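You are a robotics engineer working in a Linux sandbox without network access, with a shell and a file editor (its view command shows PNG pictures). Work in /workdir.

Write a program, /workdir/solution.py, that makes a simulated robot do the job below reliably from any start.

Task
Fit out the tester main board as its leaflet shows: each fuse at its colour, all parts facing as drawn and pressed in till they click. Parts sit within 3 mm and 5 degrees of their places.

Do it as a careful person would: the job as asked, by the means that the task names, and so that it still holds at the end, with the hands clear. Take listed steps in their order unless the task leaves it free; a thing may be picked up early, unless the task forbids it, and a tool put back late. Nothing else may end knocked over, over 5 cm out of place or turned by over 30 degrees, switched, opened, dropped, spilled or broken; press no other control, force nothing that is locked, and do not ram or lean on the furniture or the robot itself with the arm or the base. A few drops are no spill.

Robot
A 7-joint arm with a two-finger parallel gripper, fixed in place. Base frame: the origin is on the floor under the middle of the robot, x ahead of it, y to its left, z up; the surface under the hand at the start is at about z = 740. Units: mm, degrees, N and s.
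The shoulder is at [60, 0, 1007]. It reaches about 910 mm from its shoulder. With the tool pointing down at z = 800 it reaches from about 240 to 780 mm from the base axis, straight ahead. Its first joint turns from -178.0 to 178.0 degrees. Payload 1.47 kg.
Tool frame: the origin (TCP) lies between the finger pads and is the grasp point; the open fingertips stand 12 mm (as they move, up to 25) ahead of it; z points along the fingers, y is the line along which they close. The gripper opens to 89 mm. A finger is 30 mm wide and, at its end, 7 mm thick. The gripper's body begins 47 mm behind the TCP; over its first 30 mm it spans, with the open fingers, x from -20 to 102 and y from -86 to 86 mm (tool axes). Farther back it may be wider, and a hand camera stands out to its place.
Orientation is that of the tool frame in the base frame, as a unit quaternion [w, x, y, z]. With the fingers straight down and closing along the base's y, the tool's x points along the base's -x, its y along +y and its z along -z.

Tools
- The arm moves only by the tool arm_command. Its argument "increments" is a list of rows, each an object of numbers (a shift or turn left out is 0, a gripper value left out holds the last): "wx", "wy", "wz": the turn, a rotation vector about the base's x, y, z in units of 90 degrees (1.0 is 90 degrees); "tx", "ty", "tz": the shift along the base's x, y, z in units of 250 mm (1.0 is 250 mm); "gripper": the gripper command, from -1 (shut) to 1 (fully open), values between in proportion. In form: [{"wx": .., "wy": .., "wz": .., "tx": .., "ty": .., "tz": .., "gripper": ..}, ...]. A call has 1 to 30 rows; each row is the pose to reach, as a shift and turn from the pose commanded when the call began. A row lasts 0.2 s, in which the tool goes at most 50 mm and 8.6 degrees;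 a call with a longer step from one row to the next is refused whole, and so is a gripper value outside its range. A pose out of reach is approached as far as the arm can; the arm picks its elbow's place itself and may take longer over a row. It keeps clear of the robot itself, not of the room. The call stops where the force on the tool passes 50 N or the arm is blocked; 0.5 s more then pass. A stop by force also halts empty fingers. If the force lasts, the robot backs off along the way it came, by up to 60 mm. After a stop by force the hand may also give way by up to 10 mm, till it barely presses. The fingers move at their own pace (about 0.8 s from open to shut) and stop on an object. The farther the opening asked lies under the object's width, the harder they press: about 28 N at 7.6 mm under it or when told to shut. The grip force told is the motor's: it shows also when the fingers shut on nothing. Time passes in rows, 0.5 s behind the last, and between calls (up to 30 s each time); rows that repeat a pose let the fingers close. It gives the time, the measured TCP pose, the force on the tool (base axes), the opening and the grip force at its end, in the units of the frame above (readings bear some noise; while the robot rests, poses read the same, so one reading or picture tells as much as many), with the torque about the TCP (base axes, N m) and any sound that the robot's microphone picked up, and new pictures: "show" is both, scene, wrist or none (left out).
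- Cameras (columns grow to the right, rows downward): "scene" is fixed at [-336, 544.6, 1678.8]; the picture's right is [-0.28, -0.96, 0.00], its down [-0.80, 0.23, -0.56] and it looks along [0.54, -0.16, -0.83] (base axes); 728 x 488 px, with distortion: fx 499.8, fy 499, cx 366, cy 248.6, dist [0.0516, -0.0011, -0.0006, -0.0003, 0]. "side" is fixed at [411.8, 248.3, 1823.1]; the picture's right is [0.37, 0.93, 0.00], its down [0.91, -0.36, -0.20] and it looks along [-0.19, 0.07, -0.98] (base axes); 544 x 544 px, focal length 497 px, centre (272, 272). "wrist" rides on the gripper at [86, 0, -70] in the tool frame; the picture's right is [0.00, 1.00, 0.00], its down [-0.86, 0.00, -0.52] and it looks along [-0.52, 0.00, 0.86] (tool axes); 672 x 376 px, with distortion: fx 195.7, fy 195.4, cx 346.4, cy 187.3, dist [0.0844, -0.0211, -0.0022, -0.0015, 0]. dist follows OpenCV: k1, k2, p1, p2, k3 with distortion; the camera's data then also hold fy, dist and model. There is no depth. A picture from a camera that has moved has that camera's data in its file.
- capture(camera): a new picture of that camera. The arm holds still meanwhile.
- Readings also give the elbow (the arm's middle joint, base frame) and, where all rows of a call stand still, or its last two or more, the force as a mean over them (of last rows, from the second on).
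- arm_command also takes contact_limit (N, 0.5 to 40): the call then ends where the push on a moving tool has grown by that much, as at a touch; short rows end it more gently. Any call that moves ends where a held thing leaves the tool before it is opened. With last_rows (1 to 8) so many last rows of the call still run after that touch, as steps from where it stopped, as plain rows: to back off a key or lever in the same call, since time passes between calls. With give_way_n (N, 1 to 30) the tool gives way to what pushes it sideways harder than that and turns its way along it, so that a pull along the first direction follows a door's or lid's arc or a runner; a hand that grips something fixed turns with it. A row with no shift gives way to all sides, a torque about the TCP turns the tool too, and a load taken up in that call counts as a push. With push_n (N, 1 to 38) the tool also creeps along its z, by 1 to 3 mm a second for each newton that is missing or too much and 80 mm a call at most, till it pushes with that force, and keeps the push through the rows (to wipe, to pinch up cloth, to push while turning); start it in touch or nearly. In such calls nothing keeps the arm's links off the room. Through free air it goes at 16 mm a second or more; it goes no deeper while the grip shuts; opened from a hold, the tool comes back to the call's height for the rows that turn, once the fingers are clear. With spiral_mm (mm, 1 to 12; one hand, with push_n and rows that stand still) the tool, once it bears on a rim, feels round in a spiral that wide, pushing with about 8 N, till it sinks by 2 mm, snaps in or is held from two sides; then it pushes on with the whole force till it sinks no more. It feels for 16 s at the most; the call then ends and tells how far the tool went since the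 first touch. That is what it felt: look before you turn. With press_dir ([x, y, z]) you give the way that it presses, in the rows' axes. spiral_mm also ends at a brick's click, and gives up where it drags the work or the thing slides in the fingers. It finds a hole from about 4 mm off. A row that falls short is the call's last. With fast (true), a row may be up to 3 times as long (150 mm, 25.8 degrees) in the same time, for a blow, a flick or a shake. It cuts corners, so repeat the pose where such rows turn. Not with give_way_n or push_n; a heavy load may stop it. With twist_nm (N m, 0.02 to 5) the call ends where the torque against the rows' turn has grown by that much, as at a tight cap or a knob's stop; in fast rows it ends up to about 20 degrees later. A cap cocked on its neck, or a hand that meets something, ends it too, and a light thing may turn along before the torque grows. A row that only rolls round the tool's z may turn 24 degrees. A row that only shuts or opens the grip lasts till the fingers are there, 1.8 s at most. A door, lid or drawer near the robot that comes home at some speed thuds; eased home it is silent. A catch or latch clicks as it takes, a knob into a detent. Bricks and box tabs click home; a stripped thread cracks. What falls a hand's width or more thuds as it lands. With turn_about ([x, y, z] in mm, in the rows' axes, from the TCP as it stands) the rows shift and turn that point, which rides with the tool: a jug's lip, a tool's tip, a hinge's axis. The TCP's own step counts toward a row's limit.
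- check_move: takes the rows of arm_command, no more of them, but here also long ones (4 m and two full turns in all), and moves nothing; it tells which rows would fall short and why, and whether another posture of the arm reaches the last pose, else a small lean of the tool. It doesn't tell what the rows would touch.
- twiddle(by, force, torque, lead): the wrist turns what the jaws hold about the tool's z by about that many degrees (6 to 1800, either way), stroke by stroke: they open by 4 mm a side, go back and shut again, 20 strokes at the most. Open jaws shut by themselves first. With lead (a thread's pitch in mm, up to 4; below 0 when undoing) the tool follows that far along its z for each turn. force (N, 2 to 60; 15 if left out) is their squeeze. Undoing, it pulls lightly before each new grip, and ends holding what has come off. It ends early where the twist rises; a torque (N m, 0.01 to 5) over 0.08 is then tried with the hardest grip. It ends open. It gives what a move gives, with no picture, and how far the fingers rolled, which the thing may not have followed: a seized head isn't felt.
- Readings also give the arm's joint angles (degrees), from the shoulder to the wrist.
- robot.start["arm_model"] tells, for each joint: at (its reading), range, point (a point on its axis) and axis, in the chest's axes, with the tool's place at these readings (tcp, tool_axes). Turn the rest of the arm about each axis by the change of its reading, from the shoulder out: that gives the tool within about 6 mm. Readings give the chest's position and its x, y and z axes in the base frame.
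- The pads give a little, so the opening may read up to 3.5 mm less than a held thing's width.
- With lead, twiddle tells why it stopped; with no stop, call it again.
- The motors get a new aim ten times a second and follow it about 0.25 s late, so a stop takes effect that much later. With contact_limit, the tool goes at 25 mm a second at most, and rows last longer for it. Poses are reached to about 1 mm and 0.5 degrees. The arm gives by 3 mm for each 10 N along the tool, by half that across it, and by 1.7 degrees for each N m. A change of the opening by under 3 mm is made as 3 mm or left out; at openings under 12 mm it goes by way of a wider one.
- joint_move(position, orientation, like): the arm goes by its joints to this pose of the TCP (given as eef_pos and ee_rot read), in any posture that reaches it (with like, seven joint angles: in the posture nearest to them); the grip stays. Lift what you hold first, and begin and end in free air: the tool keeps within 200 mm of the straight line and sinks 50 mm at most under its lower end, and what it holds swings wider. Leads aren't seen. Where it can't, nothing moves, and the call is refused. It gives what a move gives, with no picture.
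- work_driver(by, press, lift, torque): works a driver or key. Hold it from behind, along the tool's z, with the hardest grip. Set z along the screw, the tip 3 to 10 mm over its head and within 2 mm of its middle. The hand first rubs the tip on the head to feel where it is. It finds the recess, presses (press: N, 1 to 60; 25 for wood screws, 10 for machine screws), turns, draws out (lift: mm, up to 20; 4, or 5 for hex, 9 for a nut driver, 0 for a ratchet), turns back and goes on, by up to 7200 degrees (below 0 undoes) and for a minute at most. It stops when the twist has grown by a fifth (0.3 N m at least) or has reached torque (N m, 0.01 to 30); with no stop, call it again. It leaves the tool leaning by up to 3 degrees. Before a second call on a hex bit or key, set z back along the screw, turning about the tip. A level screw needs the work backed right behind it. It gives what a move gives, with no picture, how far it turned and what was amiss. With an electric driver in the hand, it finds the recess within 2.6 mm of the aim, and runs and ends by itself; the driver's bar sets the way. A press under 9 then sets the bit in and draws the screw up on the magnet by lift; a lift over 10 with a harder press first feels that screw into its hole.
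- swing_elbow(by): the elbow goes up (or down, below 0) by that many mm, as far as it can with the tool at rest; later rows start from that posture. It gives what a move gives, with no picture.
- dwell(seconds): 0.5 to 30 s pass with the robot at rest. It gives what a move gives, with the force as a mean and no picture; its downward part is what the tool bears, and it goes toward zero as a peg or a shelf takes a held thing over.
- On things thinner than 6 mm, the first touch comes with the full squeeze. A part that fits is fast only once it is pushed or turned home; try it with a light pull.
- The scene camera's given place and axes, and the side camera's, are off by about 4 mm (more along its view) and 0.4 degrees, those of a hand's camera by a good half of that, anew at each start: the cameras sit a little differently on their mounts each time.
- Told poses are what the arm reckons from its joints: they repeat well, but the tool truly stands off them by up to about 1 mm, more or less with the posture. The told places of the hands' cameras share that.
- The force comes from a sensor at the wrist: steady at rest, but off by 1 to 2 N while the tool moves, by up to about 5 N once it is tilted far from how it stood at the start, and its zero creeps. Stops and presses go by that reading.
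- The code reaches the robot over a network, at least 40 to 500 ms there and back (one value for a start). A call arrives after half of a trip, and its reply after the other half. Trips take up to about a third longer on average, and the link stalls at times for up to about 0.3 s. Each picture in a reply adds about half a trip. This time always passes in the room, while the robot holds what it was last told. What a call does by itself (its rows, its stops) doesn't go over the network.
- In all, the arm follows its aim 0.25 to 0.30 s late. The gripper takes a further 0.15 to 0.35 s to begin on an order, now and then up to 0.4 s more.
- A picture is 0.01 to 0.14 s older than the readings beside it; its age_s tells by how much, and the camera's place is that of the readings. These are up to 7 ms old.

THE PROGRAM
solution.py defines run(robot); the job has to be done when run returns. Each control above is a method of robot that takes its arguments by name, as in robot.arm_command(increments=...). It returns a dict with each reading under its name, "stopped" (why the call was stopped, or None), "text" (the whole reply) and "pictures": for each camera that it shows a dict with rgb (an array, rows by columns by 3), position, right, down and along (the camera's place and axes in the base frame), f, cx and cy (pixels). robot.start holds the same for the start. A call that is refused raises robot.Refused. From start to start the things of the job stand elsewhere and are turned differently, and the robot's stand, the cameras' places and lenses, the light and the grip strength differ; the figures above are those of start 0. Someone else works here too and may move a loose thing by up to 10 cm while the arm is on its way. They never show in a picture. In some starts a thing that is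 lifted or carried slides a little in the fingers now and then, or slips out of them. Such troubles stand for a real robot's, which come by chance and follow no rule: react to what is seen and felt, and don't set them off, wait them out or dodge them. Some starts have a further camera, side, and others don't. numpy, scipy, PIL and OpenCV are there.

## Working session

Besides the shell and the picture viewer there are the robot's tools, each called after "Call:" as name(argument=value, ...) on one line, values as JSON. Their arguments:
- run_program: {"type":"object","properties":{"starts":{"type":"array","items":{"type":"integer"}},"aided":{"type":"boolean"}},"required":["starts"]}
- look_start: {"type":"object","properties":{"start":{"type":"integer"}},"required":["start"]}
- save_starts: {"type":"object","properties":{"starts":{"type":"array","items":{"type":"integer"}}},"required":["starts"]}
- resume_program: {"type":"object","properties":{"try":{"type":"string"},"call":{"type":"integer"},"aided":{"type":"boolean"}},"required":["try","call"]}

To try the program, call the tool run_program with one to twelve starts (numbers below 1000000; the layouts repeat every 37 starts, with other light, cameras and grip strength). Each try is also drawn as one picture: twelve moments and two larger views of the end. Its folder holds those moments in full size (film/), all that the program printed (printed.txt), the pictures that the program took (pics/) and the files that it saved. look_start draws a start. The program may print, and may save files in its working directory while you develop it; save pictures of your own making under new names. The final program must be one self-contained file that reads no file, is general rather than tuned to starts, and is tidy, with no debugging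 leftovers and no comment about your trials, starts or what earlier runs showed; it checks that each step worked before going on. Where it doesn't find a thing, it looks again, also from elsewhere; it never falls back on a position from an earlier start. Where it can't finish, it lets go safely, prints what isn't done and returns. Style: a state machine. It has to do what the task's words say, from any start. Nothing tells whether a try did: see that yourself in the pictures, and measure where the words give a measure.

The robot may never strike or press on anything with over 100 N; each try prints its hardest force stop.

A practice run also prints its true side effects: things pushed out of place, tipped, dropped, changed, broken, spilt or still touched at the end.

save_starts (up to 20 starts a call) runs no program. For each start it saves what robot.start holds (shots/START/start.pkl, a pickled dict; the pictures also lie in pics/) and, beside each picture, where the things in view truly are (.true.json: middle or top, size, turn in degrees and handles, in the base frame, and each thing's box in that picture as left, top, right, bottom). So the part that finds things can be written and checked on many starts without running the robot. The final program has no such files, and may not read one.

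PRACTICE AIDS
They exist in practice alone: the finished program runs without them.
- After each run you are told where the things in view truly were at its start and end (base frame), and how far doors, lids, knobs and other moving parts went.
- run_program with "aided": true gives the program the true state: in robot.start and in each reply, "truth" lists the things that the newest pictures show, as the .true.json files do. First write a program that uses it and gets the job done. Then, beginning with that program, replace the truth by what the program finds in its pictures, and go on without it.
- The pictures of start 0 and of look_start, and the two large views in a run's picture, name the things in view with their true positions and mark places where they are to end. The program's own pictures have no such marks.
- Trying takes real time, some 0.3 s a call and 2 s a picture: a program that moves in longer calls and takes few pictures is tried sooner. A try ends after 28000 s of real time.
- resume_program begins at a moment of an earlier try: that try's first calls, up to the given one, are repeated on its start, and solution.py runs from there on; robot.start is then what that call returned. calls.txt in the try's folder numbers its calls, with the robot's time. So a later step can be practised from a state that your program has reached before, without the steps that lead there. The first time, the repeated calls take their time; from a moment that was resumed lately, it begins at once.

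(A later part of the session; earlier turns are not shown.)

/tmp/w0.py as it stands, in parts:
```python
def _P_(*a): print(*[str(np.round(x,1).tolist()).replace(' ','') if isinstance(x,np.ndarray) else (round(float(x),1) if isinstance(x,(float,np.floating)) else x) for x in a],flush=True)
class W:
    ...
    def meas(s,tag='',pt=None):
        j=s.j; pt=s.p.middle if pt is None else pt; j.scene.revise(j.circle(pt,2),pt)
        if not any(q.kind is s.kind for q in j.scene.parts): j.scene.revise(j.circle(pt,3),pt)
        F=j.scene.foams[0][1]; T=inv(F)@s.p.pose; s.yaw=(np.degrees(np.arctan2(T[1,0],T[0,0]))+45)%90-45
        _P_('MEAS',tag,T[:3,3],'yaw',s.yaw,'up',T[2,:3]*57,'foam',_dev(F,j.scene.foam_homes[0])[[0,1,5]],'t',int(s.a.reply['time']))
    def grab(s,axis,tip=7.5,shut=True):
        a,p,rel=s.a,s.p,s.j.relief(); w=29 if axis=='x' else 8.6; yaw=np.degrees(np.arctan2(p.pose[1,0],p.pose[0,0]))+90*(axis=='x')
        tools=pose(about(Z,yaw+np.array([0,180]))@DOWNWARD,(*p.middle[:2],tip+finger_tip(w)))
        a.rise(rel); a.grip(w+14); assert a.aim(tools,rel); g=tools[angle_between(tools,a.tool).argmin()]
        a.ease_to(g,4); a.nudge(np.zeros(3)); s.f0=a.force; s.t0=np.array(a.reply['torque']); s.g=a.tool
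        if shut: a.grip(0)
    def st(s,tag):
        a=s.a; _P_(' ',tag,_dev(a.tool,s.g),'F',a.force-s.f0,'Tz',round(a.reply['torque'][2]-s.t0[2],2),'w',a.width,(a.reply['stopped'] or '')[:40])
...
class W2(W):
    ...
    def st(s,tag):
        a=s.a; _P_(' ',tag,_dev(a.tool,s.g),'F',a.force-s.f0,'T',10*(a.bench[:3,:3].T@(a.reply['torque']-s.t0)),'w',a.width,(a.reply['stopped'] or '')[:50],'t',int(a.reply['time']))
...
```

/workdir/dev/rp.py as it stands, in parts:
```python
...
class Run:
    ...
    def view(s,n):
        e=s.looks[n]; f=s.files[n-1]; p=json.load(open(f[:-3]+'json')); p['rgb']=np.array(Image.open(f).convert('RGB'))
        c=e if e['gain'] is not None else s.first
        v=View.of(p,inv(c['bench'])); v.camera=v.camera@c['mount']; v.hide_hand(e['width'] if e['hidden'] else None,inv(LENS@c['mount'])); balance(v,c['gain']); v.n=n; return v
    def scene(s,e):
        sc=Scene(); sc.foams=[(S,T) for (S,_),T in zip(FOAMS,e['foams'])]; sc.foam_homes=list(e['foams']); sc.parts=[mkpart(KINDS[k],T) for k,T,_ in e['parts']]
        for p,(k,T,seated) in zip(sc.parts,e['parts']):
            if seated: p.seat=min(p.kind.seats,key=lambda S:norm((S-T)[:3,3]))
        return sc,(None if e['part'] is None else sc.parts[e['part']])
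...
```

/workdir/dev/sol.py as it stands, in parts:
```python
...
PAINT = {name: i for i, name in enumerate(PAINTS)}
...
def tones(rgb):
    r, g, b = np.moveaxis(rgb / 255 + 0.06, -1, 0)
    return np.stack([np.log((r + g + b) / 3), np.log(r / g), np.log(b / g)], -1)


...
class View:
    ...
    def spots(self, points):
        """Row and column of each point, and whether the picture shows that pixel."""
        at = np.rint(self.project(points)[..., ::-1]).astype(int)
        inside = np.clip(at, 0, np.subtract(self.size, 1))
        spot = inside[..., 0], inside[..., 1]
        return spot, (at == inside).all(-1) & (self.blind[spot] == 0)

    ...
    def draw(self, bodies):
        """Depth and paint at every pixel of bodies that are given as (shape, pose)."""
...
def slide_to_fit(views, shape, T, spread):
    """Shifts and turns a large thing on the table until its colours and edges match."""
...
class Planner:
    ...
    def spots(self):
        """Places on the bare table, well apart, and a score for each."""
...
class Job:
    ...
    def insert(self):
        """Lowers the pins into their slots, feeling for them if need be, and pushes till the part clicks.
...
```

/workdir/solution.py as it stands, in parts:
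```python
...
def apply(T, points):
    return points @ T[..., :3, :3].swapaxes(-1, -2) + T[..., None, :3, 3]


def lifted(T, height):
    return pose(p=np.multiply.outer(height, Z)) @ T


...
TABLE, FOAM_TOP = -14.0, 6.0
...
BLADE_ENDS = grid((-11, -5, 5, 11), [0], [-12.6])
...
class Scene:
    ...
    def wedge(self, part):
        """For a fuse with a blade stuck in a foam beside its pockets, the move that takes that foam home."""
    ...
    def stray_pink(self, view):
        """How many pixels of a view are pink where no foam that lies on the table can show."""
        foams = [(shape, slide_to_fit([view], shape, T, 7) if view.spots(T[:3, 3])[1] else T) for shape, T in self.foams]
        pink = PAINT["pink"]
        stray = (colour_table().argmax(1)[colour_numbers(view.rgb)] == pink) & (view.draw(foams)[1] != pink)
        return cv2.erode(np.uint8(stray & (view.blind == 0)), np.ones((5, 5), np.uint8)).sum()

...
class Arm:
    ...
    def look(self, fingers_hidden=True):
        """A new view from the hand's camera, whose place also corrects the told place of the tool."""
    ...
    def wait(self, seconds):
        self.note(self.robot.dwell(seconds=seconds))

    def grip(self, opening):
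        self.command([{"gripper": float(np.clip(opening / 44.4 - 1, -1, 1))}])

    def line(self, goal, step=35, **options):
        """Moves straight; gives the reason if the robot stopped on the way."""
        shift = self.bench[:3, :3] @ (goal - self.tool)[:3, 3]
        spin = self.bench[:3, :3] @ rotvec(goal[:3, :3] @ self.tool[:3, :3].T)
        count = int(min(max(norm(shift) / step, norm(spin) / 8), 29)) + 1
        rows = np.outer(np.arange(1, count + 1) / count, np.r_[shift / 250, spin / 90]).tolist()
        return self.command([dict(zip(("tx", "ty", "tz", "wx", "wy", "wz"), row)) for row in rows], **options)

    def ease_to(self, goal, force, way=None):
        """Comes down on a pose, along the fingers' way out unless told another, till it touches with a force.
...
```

```bash
cd /workdir; for d in runs/045_start118 runs/046_start118; do echo "== $d"; head -c 2500 $d/printed.txt | cut -c1-190; ls $d; done; ls /tmp/*.py | head -40; cat /tmp/w0.py; cat dev/build.py
```

```text
== runs/045_start118
MEAS start [-43.7,-3.4,7.0] yaw 6.5 up [-0.5,-0.1,57.0] foam [0.3,0.1,0.0] t 13
  gripped [0.6,0.4,0.5,0.0,0.0,-0.2] F [0.0,0.1,0.6] Tz -0.0 w 9.0 
  rest [-0.4,-0.4,0.1,-0.1,-0.1,0.1] F [-0.3,-0.0,1.9] Tz -0.1 w 9.0 
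  rest [-0.2,-0.2,0.1,-0.1,-0.2,0.1] F [-0.3,-0.1,1.6] Tz 0.0 w 8.3 
  pressed [-0.6,3.5,-2.8,0.1,0.1,-0.2] F [-0.4,-0.6,8.6] Tz 0.0 w 8.3 
  tw [-1.0,2.8,-2.4,0.0,-0.0,-0.4] F [0.1,0.4,1.6] Tz -0.0 w 9.0 stopped in row 1: the force on the tool 
  tw [-1.8,2.4,-2.1,-0.1,0.1,-3.2] F [-0.7,-0.3,2.7] Tz -0.1 w 9.0 
  tw [-1.1,2.8,-1.8,-0.2,0.1,-6.1] F [-0.2,-0.2,1.1] Tz -0.0 w 8.3 
  tw [-0.5,4.0,-1.6,-0.2,0.2,-9.0] F [-0.4,0.1,2.0] Tz 0.0 w 8.3 
  tw [-1.2,3.7,-1.6,-0.0,0.3,-12.3] F [-0.5,-0.0,1.2] Tz 0.0 w 8.3 
  tw [-1.3,3.7,-1.9,-0.2,0.2,-15.1] F [-0.2,-0.0,1.7] Tz -0.0 w 8.3 
  back [-1.7,3.7,-1.4,0.1,0.1,-3.3] F [-0.3,-0.3,1.6] Tz -0.0 w 8.3 
MEAS y [-43.6,-3.1,6.4] yaw 6.3 up [-0.8,0.6,57.0] foam [-0.2,-0.7,-3.3] t 86
  gripped [-0.5,-0.2,0.5,-0.0,-0.0,0.1] F [-0.2,-0.1,1.1] Tz -0.0 w 29.1 
  rest [-0.0,0.0,0.7,0.1,-0.2,0.1] F [-0.2,0.2,2.0] Tz 0.0 w 29.4 
  rest [-0.0,0.3,0.6,0.1,-0.3,0.0] F [0.0,-0.0,2.3] Tz 0.0 w 29.1 
  pressed [-3.2,5.0,-2.2,0.2,0.3,0.3] F [-0.9,0.2,1.0] Tz 0.1 w 29.1 stopped in row 1: the force on the tool 
  tw [-3.4,4.8,-1.6,0.5,0.2,-2.7] F [-0.3,0.2,1.9] Tz -0.1 w 28.8 
  tw [-4.1,5.1,-1.5,0.7,0.4,-5.7] F [-0.1,0.3,2.3] Tz -0.2 w 28.8 
  tw [-4.0,4.9,-1.1,0.4,0.3,-8.6] F [-0.3,-0.0,2.1] Tz 0.0 w 29.4 
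  tw [-3.5,4.5,-1.7,0.4,0.3,-11.5] F [-0.1,0.1,1.9] Tz -0.0 w 29.4 
  tw [-3.9,4.9,-1.6,0.3,0.2,-14.8] F [-0.2,0.0,2.2] Tz -0.1 w 28.8 
  tw [-4.4,4.9,-1.8,0.6,0.5,-17.3] F [-0.1,0.2,2.1] Tz 0.1 w 28.8 
  back [-3.0,4.2,-2.0,0.1,0.0,-5.6] F [0.8,-0.1,3.0] Tz -0.0 w 29.1 
MEAS x [-43.8,-2.8,6.1] yaw 6.9 up [1.1,0.2,57.0] foam [15.0,-6.5,-7.7] t 165
  gripped [-0.0,0.4,-0.1,0.1,0.1,-0.0] F [-0.2,0.0,1.1] Tz 0.1 w 28.8 
  lifted [0.2,-0.5,13.9,0.2,-0.2,0.0] F [0.9,-0.6,-1.8] Tz 0.0 w 28.8 
  hang [-0.6,-0.1,14.7,0.2,0.1,-0.0] F [-0.4,-0.1,0.8] Tz 0.0 w 28.8 
  hang [0.3,0.4,17.3,0.3,0.2,-0.0] F [0.6,-0.4,6.0] Tz 0.0 w 0.0 
  hang [0.4,-0.1,14.1,0.2,0.1,-0.0] F [0.1,-0.1,1.4] Tz 0.0 w 0.0 
  hang [0.4,-0.1,14.1,0.2,0.1,-0.0] F [-0.2,-0.0,-0.4] Tz 0.0 w 0.0 
MEAS end [-43.9,-2.7,6.1] yaw 6.6 up [0.7,0.4,57.0] foam [-5.7,1.6,-7.1] t 215
calls.txt
events.pkl
film
film.png
log.txt
pics
printed.txt
solution.py
start.pkl
== runs/046_start118
MEAS start [-43.7,-3.4,6.9] yaw 6.4 up [0.1,-0.1,57.0] foam [0.2,0.0,0.0] t 13
  narrow [-0.1,-0.1,0.1,0.4,-0.4,-0.0] F [-0.1,0.1,-0.0] Tz 0.0 w 12.5 
  pressed [-0.8,-0.0,-2.9,0.2,-0.5,-0.0] F [4.5,-7.3,19.0] Tz 0.0 w 12.8 
  tw [-1.1,0.6,-3.1,0.2,-0.4,-3.0] F [4.6,-6.6,18.7] Tz 0.2 w 13.1 
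  tw [-1.0,1.1,-3.1,0.1,-0.3,-6.0] F [4.4,-6.7,18.8] Tz 0.2 w 13.1 
  tw [-0.4,1.6,-3.0,0.2,-0.1,-8.7] F [3.4,-5.5,17.9] Tz 0.2 w 13.1 
  tw [-1.6,3.0,-2.7,0.2,-0.2,-12.2] F [2.1,-2.3,16.6] Tz -0.0 w 12.8 
  tw [-1.8,2.9,-2.6,0.1,-0.1,-15.0] F [0.0,-0.3,0.3] Tz 0.0 w 12.5 
  tw [-1.6,3.0,-2.5,0.1,-0.1,-18.2] F [-0.1,0.1,-0.1] Tz 0.0 w 12.5 
  tw [-0.9,3.6,-2.9,0.1,-0.1,-21.2] F [0.9,0.5,1.5] Tz 0.0 w 12.5 
  tw [-2.1,2.9,-2.3,0.0,-0.1,-24.0] F [-0.4,-0.2,0.8] Tz 0.0 w 12.5 
MEAS loose [-43.6,-17.9,6.2] yaw 7.0 up [-1.3,-0.3,57.0] foam [2.2,2.3,-17.5] t 71
  pressed [-0.4,0.1,-2.7,0.0,0.0,0.0] F [2.7,-4.5,11.7] Tz 0.0 w 23.0 
  tw [-0.6,1.6,-2.6,0.1,0.2,-0.3] F [0.2,0.4,2.0] Tz 0.0 w 8.3 stopped in row 1: the force on the tool 
time: 89.3
eef_pos: [170.9, 552.1, 785.9]
ee_rot: [-0.001, 0.956, 0.295, 0.001]
contact_force: [0.6, 0.1, 2.1]
torque: [-0.23, -0.02, 0.03]
grip_width: 8.3
grasp_force: 28.7
joint angles: [77.5, 31.1,
MEAS push [-42.3,-4.5,5.7] yaw 5.6 up [-0.8,1.3,57.0] foam [-3.1,-9.9,-17.0] t 108
calls.txt
events.pkl
film
film.png
log.txt
pics
printed.txt
solution.py
start.pkl
/tmp/d.py
/tmp/e1.py
/tmp/e2.py
/tmp/e3.py
/tmp/o1.py
/tmp/o2.py
/tmp/o3.py
/tmp/o4.py
/tmp/p1.py
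/tmp/p2.py
/tmp/q1.py
/tmp/q2.py
/tmp/sol_dev.py
/tmp/t1.py
/tmp/t10.py
/tmp/t11.py
/tmp/t12.py
/tmp/t2.py
/tmp/t3.py
/tmp/t4.py
/tmp/t5.py
/tmp/t6.py
/tmp/t7.py
/tmp/t8.py
/tmp/t9.py
/tmp/w0.py
/tmp/w1.py
/tmp/x.py
def _P_(*a): print(*[str(np.round(x,1).tolist()).replace(' ','') if isinstance(x,np.ndarray) else (round(float(x),1) if isinstance(x,(float,np.floating)) else x) for x in a],flush=True)
class W:
    def __init__(s,robot,run,n,k):
        s.j=j=_restore(robot,run,n); s.a=j.arm; s.kind=FUSES[k]; j.scene.foam_homes=[T for _,T in j.scene.foams]
    @property
    def p(s): return next(q for q in s.j.scene.parts if q.kind is s.kind)
    def meas(s,tag='',pt=None):
        j=s.j; pt=s.p.middle if pt is None else pt; j.scene.revise(j.circle(pt,2),pt)
        if not any(q.kind is s.kind for q in j.scene.parts): j.scene.revise(j.circle(pt,3),pt)
        F=j.scene.foams[0][1]; T=inv(F)@s.p.pose; s.yaw=(np.degrees(np.arctan2(T[1,0],T[0,0]))+45)%90-45
        _P_('MEAS',tag,T[:3,3],'yaw',s.yaw,'up',T[2,:3]*57,'foam',_dev(F,j.scene.foam_homes[0])[[0,1,5]],'t',int(s.a.reply['time']))
    def grab(s,axis,tip=7.5,shut=True):
        a,p,rel=s.a,s.p,s.j.relief(); w=29 if axis=='x' else 8.6; yaw=np.degrees(np.arctan2(p.pose[1,0],p.pose[0,0]))+90*(axis=='x')
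        tools=pose(about(Z,yaw+np.array([0,180]))@DOWNWARD,(*p.middle[:2],tip+finger_tip(w)))
        a.rise(rel); a.grip(w+14); assert a.aim(tools,rel); g=tools[angle_between(tools,a.tool).argmin()]
        a.ease_to(g,4); a.nudge(np.zeros(3)); s.f0=a.force; s.t0=np.array(a.reply['torque']); s.g=a.tool
        if shut: a.grip(0)
    def st(s,tag):
        a=s.a; _P_(' ',tag,_dev(a.tool,s.g),'F',a.force-s.f0,'Tz',round(a.reply['torque'][2]-s.t0[2],2),'w',a.width,(a.reply['stopped'] or '')[:40])
    def press(s,f):
        for _ in range(15):
            if s.a.force[2]-s.f0[2]>f: break
            s.a.nudge(-2*Z)
    def twist(s,d): s.a.command([{'wz':d/90}]*3)
    def unload(s):
        for _ in range(15):
            if s.a.force[2]-s.f0[2]<3: break
            s.a.nudge(2*Z)
    def let(s): s.a.grip(s.a.width+12); s.a.line(lifted(s.a.tool,35),8)
class W2(W):
    def __init__(s,robot,run=None):
        import os
        s.n=int(os.getcwd().split('start')[-1])
        if run and s.n in run: s.j=j=_restore(robot,run[s.n],24)
        else:
            s.j=j=Job(robot); j.find_board(); j.survey()
        s.a=j.arm; s.kind=next(p.kind for p in j.scene.parts if j.scene.wedge(p) is not None)
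    def leaned(s,g,side,th,w):
        pv=np.array([0,side*(w/2+7),finger_tip(w)])
        return g@pose(p=pv)@pose(about(X,side*th))@pose(p=-pv)
    def grab2(s,w,most=45,tip=7.5):
        a,p,rel=s.a,s.p,s.j.relief(); yaw=np.degrees(np.arctan2(p.pose[1,0],p.pose[0,0]))+90
        r2=a.relief([b for b in s.j.scene.bodies(p)])
        opts=[]
        for fl in (0,180):
            g=pose(about(Z,yaw+fl)@DOWNWARD,(*p.middle[:2],tip+finger_tip(w)))
            q,st=a.postures(g[None],rel); q=q[0][st[0].argmin()]
            for side in (1,-1):
                L=np.array([s.leaned(g,side,t,w) for t in np.linspace(0,most,7)])
                qq,ok=a.model.solve(L,np.tile(q,(7,1)),15,False)
                gap=min(r2.gap(L,body_points(30),Relief.SNUG).min(),r2.gap(L,finger_points(30,30),Relief.TIGHT).min()+3)
                sc=st.min()+a.model.strain(qq)[0].max()+100*(not ok.all())+100*(gap<0)
                _P_(' opt',fl,side,'lean',-L[-1][:3,2],'strain',st.min(),a.model.strain(qq)[0].max(),ok.all(),'gap',gap); opts.append((sc,fl,side,g,q))
        sc,fl,s.side,g,q=min(opts,key=lambda o:o[0])
        a.rise(rel); a.grip(43); assert a.travel(a.over(backed(g),rel),q,rel)
        a.ease_to(g,4); a.nudge(np.zeros(3)); s.f0=a.force; s.t0=np.array(a.reply['torque']); s.g=a.tool; s.g0=g
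    def st(s,tag):
        a=s.a; _P_(' ',tag,_dev(a.tool,s.g),'F',a.force-s.f0,'T',10*(a.bench[:3,:3].T@(a.reply['torque']-s.t0)),'w',a.width,(a.reply['stopped'] or '')[:50],'t',int(a.reply['time']))
class W3(W2):
    def tp(s,w,h=15):
        th=np.degrees(np.arcsin(h/(w+7)))
        return pose(s.R0,s.P)@pose(about(X,s.side*th))@pose(p=(0,-s.side*(w/2+7),-finger_tip(w)))
    def stance(s,dirn,w):
        a,p,rel=s.a,s.p,s.j.relief(); ax=unit(p.pose[:3,0]*(1,1,0)); ax=ax*np.sign(ax[1])*dirn
        s.P=np.r_[(p.middle+ax*(np.sqrt((w+7)**2-15**2)-14.5-4))[:2],FOAM_TOP]; opts=[]
        for side in (1,-1):
            s.side=side; s.R0=np.transpose([np.cross(side*ax,-Z),side*ax,-Z]); g=s.tp(w)
            q,st=a.postures(g[None],rel); opts.append((st.min(),side,s.R0,q[0][st[0].argmin()]))
        sc,s.side,s.R0,q=min(opts,key=lambda o:o[0]); g=s.tp(w); _P_('stance',sc,s.side,s.P)
        a.rise(rel); a.grip(w); assert a.travel(a.over(lifted(g,25),rel),q,rel)
        a.ease_to(lifted(g,2),4,Z); a.nudge(np.zeros(3)); s.f0=a.force; s.t0=np.array(a.reply['torque']); s.g=a.tool
    def go(s,goal,w,n=3):
        a=s.a; shift=a.bench[:3,:3]@(goal[:3,3]-s.cmd[:3,3]); spin=a.bench[:3,:3]@rotvec(goal[:3,:3]@s.cmd[:3,:3].T)
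        row=dict(zip(("tx","ty","tz","wx","wy","wz"),np.r_[shift/250,spin/90].tolist())); row['gripper']=float(w/44.4-1)
        st=a.command([row]*n); s.cmd=a.tool if st else goal
import glob,sys,os
os.chdir('/workdir')
s=''.join(open(f).read() for f in sorted(glob.glob('src/*.py'))).rstrip()+'\n'
open('dev/sol.py','w').write(s)
if '-f' in sys.argv: open('solution.py','w').write(s)
if '-d' in sys.argv: open('solution.py','w').write(s+open('dev/hook.py').read()+(sys.argv[-1] if sys.argv[-1]!='-d' else '')+'\n')
```

```bash
cd /workdir; cat > /tmp/w2.py <<'EOF'
def run(robot):
    w=W2(robot); a=w.a; j=w.j
    w.meas('start')
    for k in range(3):
        if j.scene.wedge(w.p) is None: _P_('FREE'); break
        p=w.p; depth=FOAM_TOP-apply(p.pose,BLADE_ENDS)[:,2].min()
        w.grab('y',8.0,False)
        if w.n in (112,118): a.grip(0)
        else: a.grip(6.5)
        w.st('grip')
        low=lifted(j.scene.wedge(p)@a.tool,depth+4)
        a.line(lifted(a.tool,depth+4),4); w.st('lifted'); a.line(low,4)
        for i in range(12):
            a.wait(15); w.st('hang')
            if i%3==0: a.look(fingers_hidden=False)
            if a.width<4: break
        if a.width>4:
            a.line(lifted(a.tool,25),4); _P_('pink',j.scene.stray_pink(a.look())); a.line(low,4); a.ease_to(lifted(a.tool,-30),3); w.st('down')
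        a.grip(25); a.line(lifted(a.tool,35),8)
        w.meas('after')
EOF
python3 dev/build.py -d "$(cat /tmp/w0.py /tmp/w2.py)"; python3 -m py_compile solution.py
```

```text
(no output)
```

Call:
run_program(starts=[112,118,75,81])

```text
start 112: the program ran to its end; ended at 368 s after 145 calls; force stops 0; side effects: none; picture: runs/051_start112/film.png
truly, at the start (base frame, mm): load module middle [697.0, 373.0, 754.0], turned 45.0 degrees; load module middle [547.0, 410.0, 754.0], turned -148.0 degrees; load module middle [672.0, 245.0, 754.0], turned 60.0 degrees; load module middle [359.0, 380.0, 754.0], turned -124.0 degrees; blue relay middle [327.0, 783.0, 751.0], turned 78.0 degrees; blue relay middle [105.0, 677.0, 751.0], turned 135.0 degrees; blue relay middle [250.0, 495.0, 751.0], turned -10.0 degrees; blue relay middle [317.0, 633.0, 760.0], turned 172.0 degrees; green blade fuse middle [194.0, 531.0, 744.0], turned -30.0 degrees; red blade fuse middle [71.0, 651.0, 744.0], turned -45.0 degrees; yellow blade fuse middle [231.0, 646.0, 765.0], turned -45.0 degrees; orange blade fuse middle [172.0, 661.0, 765.0], turned -128.0 degrees; green terminal block middle [551.0, 169.0, 747.0], turned 85.0 degrees; green terminal block middle [465.0, 519.0, 768.0], turned 38.0 degrees; green terminal block middle [389.0, 316.0, 747.0], turned 162.0 degrees; green terminal block middle [496.0, 389.0, 759.0], turned 142.0 degrees
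truly, at the end (base frame, mm): load module middle [697.0, 373.0, 754.0], turned 45.0 degrees; load module middle [547.0, 410.0, 754.0], turned -148.0 degrees; load module middle [672.0, 245.0, 754.0], turned 60.0 degrees; load module middle [359.0, 380.0, 754.0], turned -124.0 degrees; blue relay middle [327.0, 783.0, 751.0], turned 78.0 degrees; blue relay middle [105.0, 677.0, 751.0], turned 135.0 degrees; blue relay middle [250.0, 495.0, 751.0], turned -10.0 degrees; blue relay middle [317.0, 633.0, 760.0], turned 172.0 degrees; green blade fuse middle [194.0, 531.0, 744.0], turned -30.0 degrees; red blade fuse middle [71.0, 651.0, 744.0], turned -45.0 degrees; yellow blade fuse middle [226.0, 646.0, 765.0], turned -39.0 degrees; orange blade fuse middle [180.0, 643.0, 764.0], turned -129.0 degrees; green terminal block middle [551.0, 169.0, 747.0], turned 85.0 degrees; green terminal block middle [465.0, 519.0, 768.0], turned 38.0 degrees; green terminal block middle [389.0, 316.0, 747.0], turned 162.0 degrees; green terminal block middle [496.0, 389.0, 759.0], turned 142.0 degrees
MEAS start [-20.7,-23.1,6.4] yaw 6.6 up [0.1,-0.5,57.0] foam [0.2,0.4,0.1] t 141
  grip [-0.3,-0.1,0.1,0.4,-0.1,0.0] F [0.0,-0.0,0.5] T [2.5,-0.5,-0.2] w 8.8  t 156
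  lifted [-0.4,-0.8,15.8,0.0,-0.3,-0.0] F [0.3,-0.7,2.2] T [2.3,-4.2,-1.7] w 8.8  t 158
  hang [-0.3,-0.1,16.4,0.3,-0.2,-0.1] F [-0.1,-0.3,-0.3] T [-0.3,0.1,-0.0] w 8.5  t 174
  hang [-0.9,-0.2,16.6,0.3,-0.2,-0.1] F [0.0,0.0,-0.9] T [0.1,0.0,0.1] w 8.5  t 190
  hang [-0.9,-0.2,16.6,0.3,-0.2,-0.1] F [0.1,0.0,-0.8] T [0.0,-0.4,-0.0] w 8.5  t 206
  hang [-0.9,-0.2,16.6,0.3,-0.2,-0.1] F [0.1,0.0,-0.9] T [0.1,-0.4,-0.1] w 8.5  t 221
  hang [-0.9,-0.2,16.9,0.4,-0.3,-0.1] F [0.0,0.1,-0.9] T [0.0,-0.4,-0.0] w 8.5  t 237
  hang [-0.8,-0.2,16.8,0.4,-0.4,-0.1] F [0.1,0.1,-0.3] T [-0.4,-0.5,-0.0] w 8.5  t 253
  hang [-0.8,-0.2,16.8,0.4,-0.4,-0.1] F [0.0,0.0,-0.3] T [0.1,-0.5,-0.0] w 8.5  t 268
  hang [-0.8,-0.2,16.8,0.3,-0.2,-0.1] F [0.0,-0.0,-0.4] T [0.4,-0.4,0.1] w 8.5  t 284
  hang [-0.8,-0.2,16.8,0.3,-0.2,-0.1] F [-0.0,-0.0,-0.4] T [0.3,-0.1,0.1] w 8.5  t 300
  hang [-0.8,-0.2,16.8,0.4,-0.4,-0.1] F [0.0,-0.0,-0.3] T [0.3,-0.1,0.1] w 8.5  t 316
  hang [-0.8,-0.2,16.8,0.4,-0.4,-0.1] F [0.0,-0.0,-0.3] T [0.2,-0.2,0.2] w 8.5  t 331
  hang [-0.8,-0.2,16.8,0.4,-0.4,-0.1] F [-0.0,-0.0,-0.3] T [0.0,-0.4,0.1] w 8.5  t 347
pink 205
  down [-0.7,-0.3,3.8,0.6,0.0,-0.1] F [-0.3,0.3,0.3] T [0.4,-0.3,0.1] w 8.5 stopped in row 4: the force on the tool changed by t 354
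MEAS after [-6.5,-23.8,9.7] yaw -0.3 up [-0.0,-56.9,3.3] foam [-3.1,-5.5,6.1] t 367
FREE

start 118: the program ran to its end; ended at 331 s after 174 calls; force stops 0; side effects: none; picture: runs/051_start118/film.png
truly, at the start (base frame, mm): load module middle [556.0, 337.0, 752.0], turned 135.0 degrees; load module middle [482.0, 98.0, 754.0], turned 88.0 degrees; load module middle [721.0, 250.0, 754.0], turned -129.0 degrees; load module middle [486.0, 213.0, 756.0], turned -169.0 degrees; blue relay middle [306.0, 633.0, 751.0], turned -139.0 degrees; blue relay middle [393.0, 212.0, 751.0], turned -144.0 degrees; blue relay middle [52.0, 516.0, 751.0], turned -41.0 degrees; blue relay middle [179.0, 640.0, 751.0], turned 126.0 degrees; green blade fuse middle [195.0, 367.0, 744.0], turned 146.0 degrees; red blade fuse middle [169.0, 549.0, 765.0], turned 51.0 degrees; yellow blade fuse middle [290.0, 475.0, 750.0], turned 32.0 degrees; orange blade fuse middle [158.0, 612.0, 744.0], turned 7.0 degrees; green terminal block middle [563.0, 272.0, 747.0], turned -54.0 degrees; green terminal block middle [657.0, 283.0, 747.0], turned 55.0 degrees; green terminal block middle [370.0, 251.0, 755.0], turned 46.0 degrees; green terminal block middle [649.0, 68.0, 747.0], turned -161.0 degrees
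truly, at the end (base frame, mm): load module middle [556.0, 337.0, 752.0], turned 135.0 degrees; load module middle [482.0, 98.0, 754.0], turned 88.0 degrees; load module middle [721.0, 250.0, 754.0], turned -129.0 degrees; load module middle [486.0, 213.0, 756.0], turned -169.0 degrees; blue relay middle [306.0, 633.0, 751.0], turned -139.0 degrees; blue relay middle [393.0, 212.0, 751.0], turned -144.0 degrees; blue relay middle [52.0, 516.0, 751.0], turned -41.0 degrees; blue relay middle [179.0, 640.0, 751.0], turned 126.0 degrees; green blade fuse middle [195.0, 367.0, 744.0], turned 146.0 degrees; red blade fuse middle [166.0, 560.0, 764.0], turned 53.0 degrees; yellow blade fuse middle [290.0, 475.0, 750.0], turned 32.0 degrees; orange blade fuse middle [158.0, 612.0, 744.0], turned 7.0 degrees; green terminal block middle [563.0, 272.0, 747.0], turned -54.0 degrees; green terminal block middle [657.0, 283.0, 747.0], turned 55.0 degrees; green terminal block middle [370.0, 251.0, 755.0], turned 46.0 degrees; green terminal block middle [649.0, 68.0, 747.0], turned -161.0 degrees
MEAS start [-43.6,-3.5,6.7] yaw 6.3 up [-0.4,-0.2,57.0] foam [-0.0,0.1,0.0] t 175
  grip [-0.1,0.1,0.6,0.1,-0.1,0.0] F [0.0,0.2,0.9] T [-1.1,1.9,-0.2] w 9.0  t 192
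  lifted [-0.0,0.1,15.6,0.0,0.0,0.0] F [-0.1,0.4,-2.7] T [-0.7,2.1,-0.0] w 9.3  t 194
  hang [0.3,-0.3,18.9,0.1,0.1,0.0] F [0.4,-0.1,5.2] T [-1.1,0.5,-0.1] w 0.0  t 211
MEAS after [-43.7,-2.4,6.5] yaw 6.3 up [-0.3,0.4,57.0] foam [-4.9,6.2,-1.0] t 226
  grip [-0.0,0.3,0.2,0.0,0.0,0.0] F [-0.2,0.0,0.7] T [-0.4,-1.3,-0.5] w 9.0  t 243
  lifted [-0.4,-0.4,15.1,-0.2,0.1,0.1] F [0.3,-0.4,-2.6] T [-0.2,-0.2,-0.7] w 9.0  t 245
  hang [5.0,-6.1,17.4,-0.0,-0.1,0.6] F [0.1,0.0,1.0] T [-0.9,-0.2,-0.2] w 0.0  t 263
MEAS after [-45.6,0.6,6.4] yaw 7.8 up [0.1,0.5,57.0] foam [-3.1,2.0,-2.4] t 278
  grip [0.4,0.6,0.4,0.0,0.0,0.0] F [-0.2,-0.0,0.9] T [-0.3,-3.0,-0.1] w 8.3  t 296
  lifted [0.4,0.2,16.2,-0.1,-0.1,0.0] F [-0.2,-0.4,0.1] T [-0.1,-0.6,-0.3] w 9.0  t 298
  hang [3.1,-3.1,16.2,-0.1,0.1,2.4] F [-0.1,-0.0,1.5] T [-0.4,-0.4,-0.0] w 0.0  t 315
MEAS after [-43.6,-2.5,6.3] yaw 6.4 up [-1.0,0.5,57.0] foam [-10.3,6.2,1.1] t 330

start 75: the program ran to its end; ended at 813 s after 229 calls; force stops 0; side effects: none; picture: runs/051_start75/film.png
truly, at the start (base frame, mm): load module middle [697.0, 373.0, 754.0], turned 45.0 degrees; load module middle [547.0, 410.0, 754.0], turned -148.0 degrees; load module middle [672.0, 245.0, 754.0], turned 60.0 degrees; load module middle [359.0, 380.0, 754.0], turned -124.0 degrees; blue relay middle [327.0, 783.0, 751.0], turned 78.0 degrees; blue relay middle [105.0, 677.0, 751.0], turned 135.0 degrees; blue relay middle [250.0, 495.0, 751.0], turned -10.0 degrees; blue relay middle [317.0, 633.0, 760.0], turned 172.0 degrees; green blade fuse middle [194.0, 531.0, 744.0], turned -30.0 degrees; red blade fuse middle [71.0, 651.0, 744.0], turned -45.0 degrees; yellow blade fuse middle [231.0, 646.0, 765.0], turned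 -45.0 degrees; orange blade fuse middle [172.0, 661.0, 765.0], turned -128.0 degrees; green terminal block middle [551.0, 169.0, 747.0], turned 85.0 degrees; green terminal block middle [465.0, 519.0, 768.0], turned 38.0 degrees; green terminal block middle [389.0, 316.0, 747.0], turned 162.0 degrees; green terminal block middle [496.0, 389.0, 759.0], turned 142.0 degrees
truly, at the end (base frame, mm): load module middle [697.0, 373.0, 754.0], turned 45.0 degrees; load module middle [547.0, 410.0, 754.0], turned -148.0 degrees; load module middle [672.0, 245.0, 754.0], turned 60.0 degrees; load module middle [359.0, 380.0, 754.0], turned -124.0 degrees; blue relay middle [327.0, 783.0, 751.0], turned 78.0 degrees; blue relay middle [149.0, 748.0, 751.0], turned 141.0 degrees; blue relay middle [250.0, 495.0, 751.0], turned -10.0 degrees; blue relay middle [317.0, 633.0, 760.0], turned 172.0 degrees; green blade fuse middle [194.0, 531.0, 744.0], turned -30.0 degrees; red blade fuse middle [71.0, 651.0, 744.0], turned -45.0 degrees; yellow blade fuse middle [222.0, 633.0, 765.0], turned -46.0 degrees; orange blade fuse middle [162.0, 649.0, 769.0], turned -129.0 degrees; green terminal block middle [551.0, 169.0, 747.0], turned 85.0 degrees; green terminal block middle [465.0, 519.0, 768.0], turned 38.0 degrees; green terminal block middle [389.0, 316.0, 747.0], turned 162.0 degrees; green terminal block middle [496.0, 389.0, 759.0], turned 142.0 degrees
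g [-1.6,20.5,12.8,-0.1,-0.1,-0.6] F [0.0,0.1,-0.2] T [-0.1,1.2,-1.2] w 8.8  t 432
  hang [-1.1,20.7,13.2,0.1,-0.0,-0.4] F [0.1,0.1,-0.1] T [0.6,0.2,-0.1] w 8.8  t 447
  hang [-1.9,20.3,13.5,-0.0,-0.0,-0.7] F [0.1,0.1,0.1] T [0.1,-0.1,0.3] w 8.8  t 463
  hang [-1.7,20.5,13.0,-0.0,-0.0,-0.5] F [0.2,0.2,0.0] T [0.1,-0.2,0.1] w 8.5  t 479
  hang [-1.6,20.3,13.3,-0.1,-0.1,-0.7] F [0.2,0.2,-0.1] T [-0.4,1.6,-1.0] w 8.8  t 494
  hang [-0.7,21.0,12.5,-0.2,-0.2,-0.7] F [0.2,0.1,-0.1] T [-0.1,0.3,1.2] w 8.5  t 510
  hang [-0.4,20.6,12.3,-0.0,-0.4,-0.6] F [0.2,0.1,-0.3] T [-0.8,0.9,-0.3] w 8.5  t 526
  hang [-0.8,20.6,12.3,-0.4,0.0,-0.5] F [0.3,0.1,-0.3] T [-0.1,-0.2,-0.8] w 8.8  t 541
  hang [-0.9,20.6,12.9,-0.0,-0.0,-0.5] F [0.2,0.1,-0.3] T [-0.5,0.8,-0.6] w 8.8  t 557
  hang [-1.1,20.5,12.9,0.1,0.1,-0.4] F [0.3,0.2,-0.3] T [0.5,-0.1,0.7] w 8.8  t 572
pink 2914
  down [-1.0,20.3,8.8,0.2,0.2,-0.5] F [-0.3,-0.5,0.3] T [-0.0,0.4,-1.0] w 8.8 stopped in row 1: the force on the tool changed by t 578
MEAS after [-20.3,-21.2,10.1] yaw 6.4 up [0.6,-1.0,57.0] foam [1.9,-18.1,-0.5] t 591
  grip [0.3,-0.1,-0.8,0.0,0.0,0.0] F [0.0,0.0,0.2] T [1.1,-0.4,-0.7] w 8.5  t 604
  lifted [0.1,-0.1,12.4,0.0,0.0,0.0] F [-0.3,-0.4,-0.3] T [1.1,-0.7,-0.6] w 8.5  t 605
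  hang [-0.7,18.2,11.4,0.2,0.4,0.5] F [-0.1,-0.2,-0.2] T [0.3,-0.6,0.3] w 9.2  t 622
  hang [-1.2,17.8,12.0,0.4,0.1,0.4] F [-0.1,-0.2,0.1] T [1.1,-1.1,-0.2] w 8.8  t 638
  hang [-1.4,17.3,11.5,0.4,-0.0,0.7] F [-0.1,-0.1,0.0] T [1.1,-0.4,1.1] w 8.8  t 654
  hang [-1.1,18.0,11.3,0.5,0.1,0.5] F [-0.1,-0.1,-0.2] T [0.1,0.5,0.0] w 8.8  t 669
  hang [-0.7,18.4,11.6,0.3,0.4,0.7] F [-0.1,-0.0,-0.3] T [0.1,0.2,-0.3] w 8.5  t 685
  hang [0.0,18.4,11.3,0.3,-0.2,0.7] F [-0.2,0.0,-0.3] T [0.7,0.0,1.0] w 8.8  t 701
  hang [-0.7,18.2,11.1,0.1,0.1,0.7] F [-0.2,0.0,-0.4] T [0.6,-1.0,-0.1] w 8.8  t 716
  hang [-0.9,18.0,11.3,0.1,0.2,0.7] F [-0.2,0.1,-0.4] T [0.6,0.1,-0.2] w 8.8  t 732
  hang [-0.5,18.0,11.4,0.2,0.2,0.7] F [-0.2,0.1,-0.4] T [0.6,-0.4,0.8] w 8.8  t 748
  hang [-1.0,18.0,11.2,-0.1,0.0,0.6] F [-0.2,0.1,-0.4] T [0.4,0.4,1.2] w 8.8  t 763
  hang [-1.2,18.2,11.1,-0.0,0.0,0.6] F [-0.1,0.1,-0.4] T [0.3,-0.7,-1.4] w 8.8  t 779
  hang [-1.3,18.2,11.6,0.3,0.1,0.5] F [-0.1,0.2,-0.5] T [0.4,-0.6,-0.6] w 8.8  t 794
pink 2791
  down [-1.4,17.9,8.6,-0.4,0.0,0.5] F [-0.3,-0.0,-0.7] T [-0.4,0.5,-0.4] w 8.8 stopped in row 1: the force on the tool changed by t 800
MEAS after [-19.8,-21.6,10.1] yaw 6.6 up [0.7,-1.0,57.0] foam [1.5,-17.7,-0.6] t 813

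start 81: the program ran to its end; ended at 847 s after 229 calls; force stops 0; side effects: none; picture: runs/051_start81/film.png
truly, at the start (base frame, mm): load module middle [556.0, 337.0, 752.0], turned 135.0 degrees; load module middle [482.0, 98.0, 754.0], turned 88.0 degrees; load module middle [721.0, 250.0, 754.0], turned -129.0 degrees; load module middle [486.0, 213.0, 756.0], turned -169.0 degrees; blue relay middle [306.0, 633.0, 751.0], turned -138.0 degrees; blue relay middle [393.0, 212.0, 751.0], turned -144.0 degrees; blue relay middle [52.0, 516.0, 751.0], turned -41.0 degrees; blue relay middle [179.0, 640.0, 751.0], turned 126.0 degrees; green blade fuse middle [195.0, 367.0, 744.0], turned 146.0 degrees; red blade fuse middle [169.0, 549.0, 765.0], turned 51.0 degrees; yellow blade fuse middle [290.0, 475.0, 750.0], turned 32.0 degrees; orange blade fuse middle [158.0, 612.0, 744.0], turned 7.0 degrees; green terminal block middle [563.0, 272.0, 747.0], turned -54.0 degrees; green terminal block middle [657.0, 283.0, 747.0], turned 55.0 degrees; green terminal block middle [370.0, 251.0, 755.0], turned 46.0 degrees; green terminal block middle [649.0, 68.0, 747.0], turned -161.0 degrees
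truly, at the end (base frame, mm): load module middle [556.0, 337.0, 752.0], turned 135.0 degrees; load module middle [482.0, 98.0, 754.0], turned 88.0 degrees; load module middle [721.0, 250.0, 754.0], turned -129.0 degrees; load module middle [486.0, 213.0, 756.0], turned -169.0 degrees; blue relay middle [322.0, 644.0, 751.0], turned -147.0 degrees; blue relay middle [393.0, 212.0, 751.0], turned -144.0 degrees; blue relay middle [52.0, 516.0, 751.0], turned -41.0 degrees; blue relay middle [179.0, 640.0, 751.0], turned 126.0 degrees; green blade fuse middle [195.0, 367.0, 744.0], turned 146.0 degrees; red blade fuse middle [183.0, 564.0, 765.0], turned 49.0 degrees; yellow blade fuse middle [290.0, 475.0, 750.0], turned 32.0 degrees; orange blade fuse middle [158.0, 612.0, 744.0], turned 7.0 degrees; green terminal block middle [563.0, 272.0, 747.0], turned -54.0 degrees; green terminal block middle [657.0, 283.0, 747.0], turned 55.0 degrees; green terminal block middle [370.0, 251.0, 755.0], turned 46.0 degrees; green terminal block middle [649.0, 68.0, 747.0], turned -161.0 degrees
0.1] w 6.9  t 435
  hang [-1.1,-6.4,17.5,-0.1,-0.2,1.0] F [0.2,-0.1,1.8] T [0.1,0.6,0.1] w 6.9  t 451
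  hang [-1.1,-6.3,17.5,-0.1,-0.2,1.0] F [0.3,0.0,-0.1] T [0.1,0.6,0.1] w 6.9  t 466
  hang [-0.4,-6.1,17.7,-0.1,-0.2,1.0] F [0.4,0.0,0.0] T [0.3,0.7,-0.0] w 6.9  t 482
  hang [-0.3,-6.2,17.7,-0.1,-0.2,1.0] F [0.3,0.0,0.1] T [0.0,0.6,-0.0] w 6.9  t 498
  hang [-0.3,-6.2,17.7,-0.1,-0.2,1.0] F [0.3,0.1,0.1] T [0.2,0.5,0.1] w 6.9  t 514
  hang [-0.4,-6.2,17.7,-0.1,-0.2,1.0] F [0.3,0.1,0.2] T [-0.1,0.4,0.1] w 6.9  t 530
  hang [-0.4,-6.2,17.7,-0.1,-0.2,1.0] F [0.3,0.1,0.3] T [-0.1,0.6,0.1] w 6.9  t 545
  hang [-0.4,-6.2,17.7,-0.1,-0.2,1.0] F [0.3,0.2,0.3] T [-0.1,0.4,0.1] w 6.9  t 561
  hang [-0.4,-6.2,17.7,-0.1,-0.2,1.0] F [0.3,0.2,0.3] T [-0.4,0.4,0.1] w 6.9  t 577
  hang [-0.4,-6.2,17.7,-0.1,-0.2,1.0] F [0.3,0.2,0.3] T [-0.3,0.4,0.1] w 6.9  t 593
pink 0
  down [-0.1,-20.1,-1.9,-0.1,-0.3,4.4] F [0.3,-0.1,1.0] T [-0.1,0.1,0.1] w 6.9 stopped in row 5: the force on the tool changed by t 600
MEAS after [-43.2,-3.4,5.7] yaw 4.3 up [-0.8,-0.7,57.0] foam [-2.1,35.0,-10.8] t 614
  grip [-0.4,0.8,0.5,0.2,0.2,0.0] F [-0.1,-0.0,0.4] T [2.0,-3.3,-0.1] w 8.5  t 629
  lifted [-0.1,0.6,17.0,-0.1,0.0,-0.0] F [-0.0,-0.2,-0.1] T [-0.4,-0.2,-0.1] w 8.7  t 632
  hang [1.9,-42.6,18.4,0.1,0.3,10.6] F [0.2,0.1,0.6] T [-0.6,1.8,-0.3] w 6.0  t 652
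  hang [1.9,-42.1,19.0,0.1,0.2,10.6] F [0.1,0.1,0.5] T [-0.6,-0.6,0.0] w 6.0  t 668
  hang [1.9,-42.0,18.9,0.1,0.3,10.6] F [0.0,0.1,0.4] T [-0.2,-0.5,0.0] w 6.0  t 683
  hang [1.8,-42.2,18.7,0.1,0.2,10.6] F [-0.0,0.1,0.4] T [-0.3,-0.3,0.0] w 6.0  t 699
  hang [1.6,-42.1,18.8,0.1,0.3,10.6] F [-0.2,0.2,0.2] T [-0.4,-0.4,0.0] w 6.0  t 715
  hang [1.5,-42.0,18.8,0.1,0.2,10.6] F [-0.2,0.2,0.3] T [-0.3,-0.3,0.0] w 6.0  t 731
  hang [1.7,-42.0,18.8,0.1,0.2,10.6] F [-0.2,0.2,0.3] T [-0.2,-0.4,0.0] w 6.0  t 746
  hang [1.4,-42.1,18.7,0.1,0.2,10.6] F [-0.1,0.2,0.4] T [-0.1,-0.3,0.0] w 6.0  t 762
  hang [1.5,-42.0,18.7,0.1,0.2,10.6] F [-0.1,0.2,0.3] T [-0.2,-0.2,0.0] w 6.0  t 778
  hang [1.5,-42.0,18.7,0.1,0.3,10.6] F [-0.1,0.1,0.3] T [-0.3,-0.3,0.0] w 6.0  t 794
  hang [1.5,-42.0,18.7,0.1,0.2,10.6] F [-0.1,0.2,0.2] T [-0.2,-0.4,0.0] w 6.0  t 810
  hang [1.4,-42.1,18.7,0.1,0.2,10.6] F [-0.0,0.1,0.2] T [-0.3,-0.4,0.0] w 6.0  t 826
pink 290
  down [0.9,-42.6,19.1,0.1,0.3,10.6] F [0.2,0.1,0.8] T [0.0,0.3,-0.1] w 5.5 stopped in row 1: the force on the tool changed by t 832
MEAS after [-43.5,-3.2,6.2] yaw 6.0 up [-0.5,0.3,57.0] foam [-0.9,18.0,-2.4] t 846
```

```bash
cd /workdir/dev; export OMP_NUM_THREADS=1 OPENBLAS_NUM_THREADS=1; cat ed.py
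cat > /tmp/pk.py <<'EOF'
import sys; sys.path.insert(0,'/workdir/dev')
from rp import *
import re
def new(sc,view):
    foams = [(shape, slide_to_fit([view], shape, T, 7) if view.spots(T[:3, 3])[1] else T) for shape, T in sc.foams]
    _, red, blue = np.moveaxis(tones(view.rgb), -1, 0)
    stray = (abs(red - 0.38) < 0.2) & (blue > 0) & (view.draw(foams)[1] != PAINT["pink"])
    return cv2.erode(np.uint8(stray & (view.blind == 0)), np.ones((5, 5), np.uint8)).sum()
for d in sys.argv[1:]:
    r=Run(d); out=[]
    L=[l.split() for l in open(r.d+'/log.txt') if l.startswith('  pink')]
    for l in L[:5]+L[5:][-5:]:
        n=int(l[1]); sc,p=r.scene(r.looks[n]); out.append((n,int(l[2]),int(new(sc,r.view(n)))))
    print(d,out)
EOF
grep -l "  pink" ../runs/*/log.txt; python3 /tmp/pk.py $(grep -l "  pink" ../runs/*/log.txt | cut -d/ -f3)
```

```text
import os; os.chdir('/workdir')
def sub(f,a,b,n=1):
    f=f if '/' in f else next('src/'+x for x in os.listdir('src') if x.startswith(f)); s=open(f).read(); assert a in s,(f,a); open(f,'w').write(s.replace(a,b,n))
def block(f,start,end,new):
    f=f if '/' in f else next('src/'+x for x in os.listdir('src') if x.startswith(f)); s=open(f).read(); a=s.index(start); b=s.index(end,a+1) if end else len(s); open(f,'w').write(s[:a]+new+s[b:])
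../runs/044_start131/log.txt
../runs/047_start112/log.txt
../runs/051_start112/log.txt
../runs/051_start75/log.txt
../runs/051_start81/log.txt
044_start131 [(82, 17157, 19142), (83, 12105, 13973), (84, 11573, 13090), (85, 12220, 13462), (86, 11588, 12908), (96, 9795, 11001), (97, 10999, 12336), (98, 7175, 8333), (99, 0, 0), (100, 0, 0)]
047_start112 [(63, 14000, 17958), (71, 32784, 37058), (72, 418, 67870), (73, 175, 74166)]
051_start112 [(30, 205, 209)]
051_start75 [(30, 3609, 3875), (37, 2914, 3112), (44, 2791, 2961)]
051_start81 [(30, 0, 0), (37, 0, 0), (44, 290, 302)]
```

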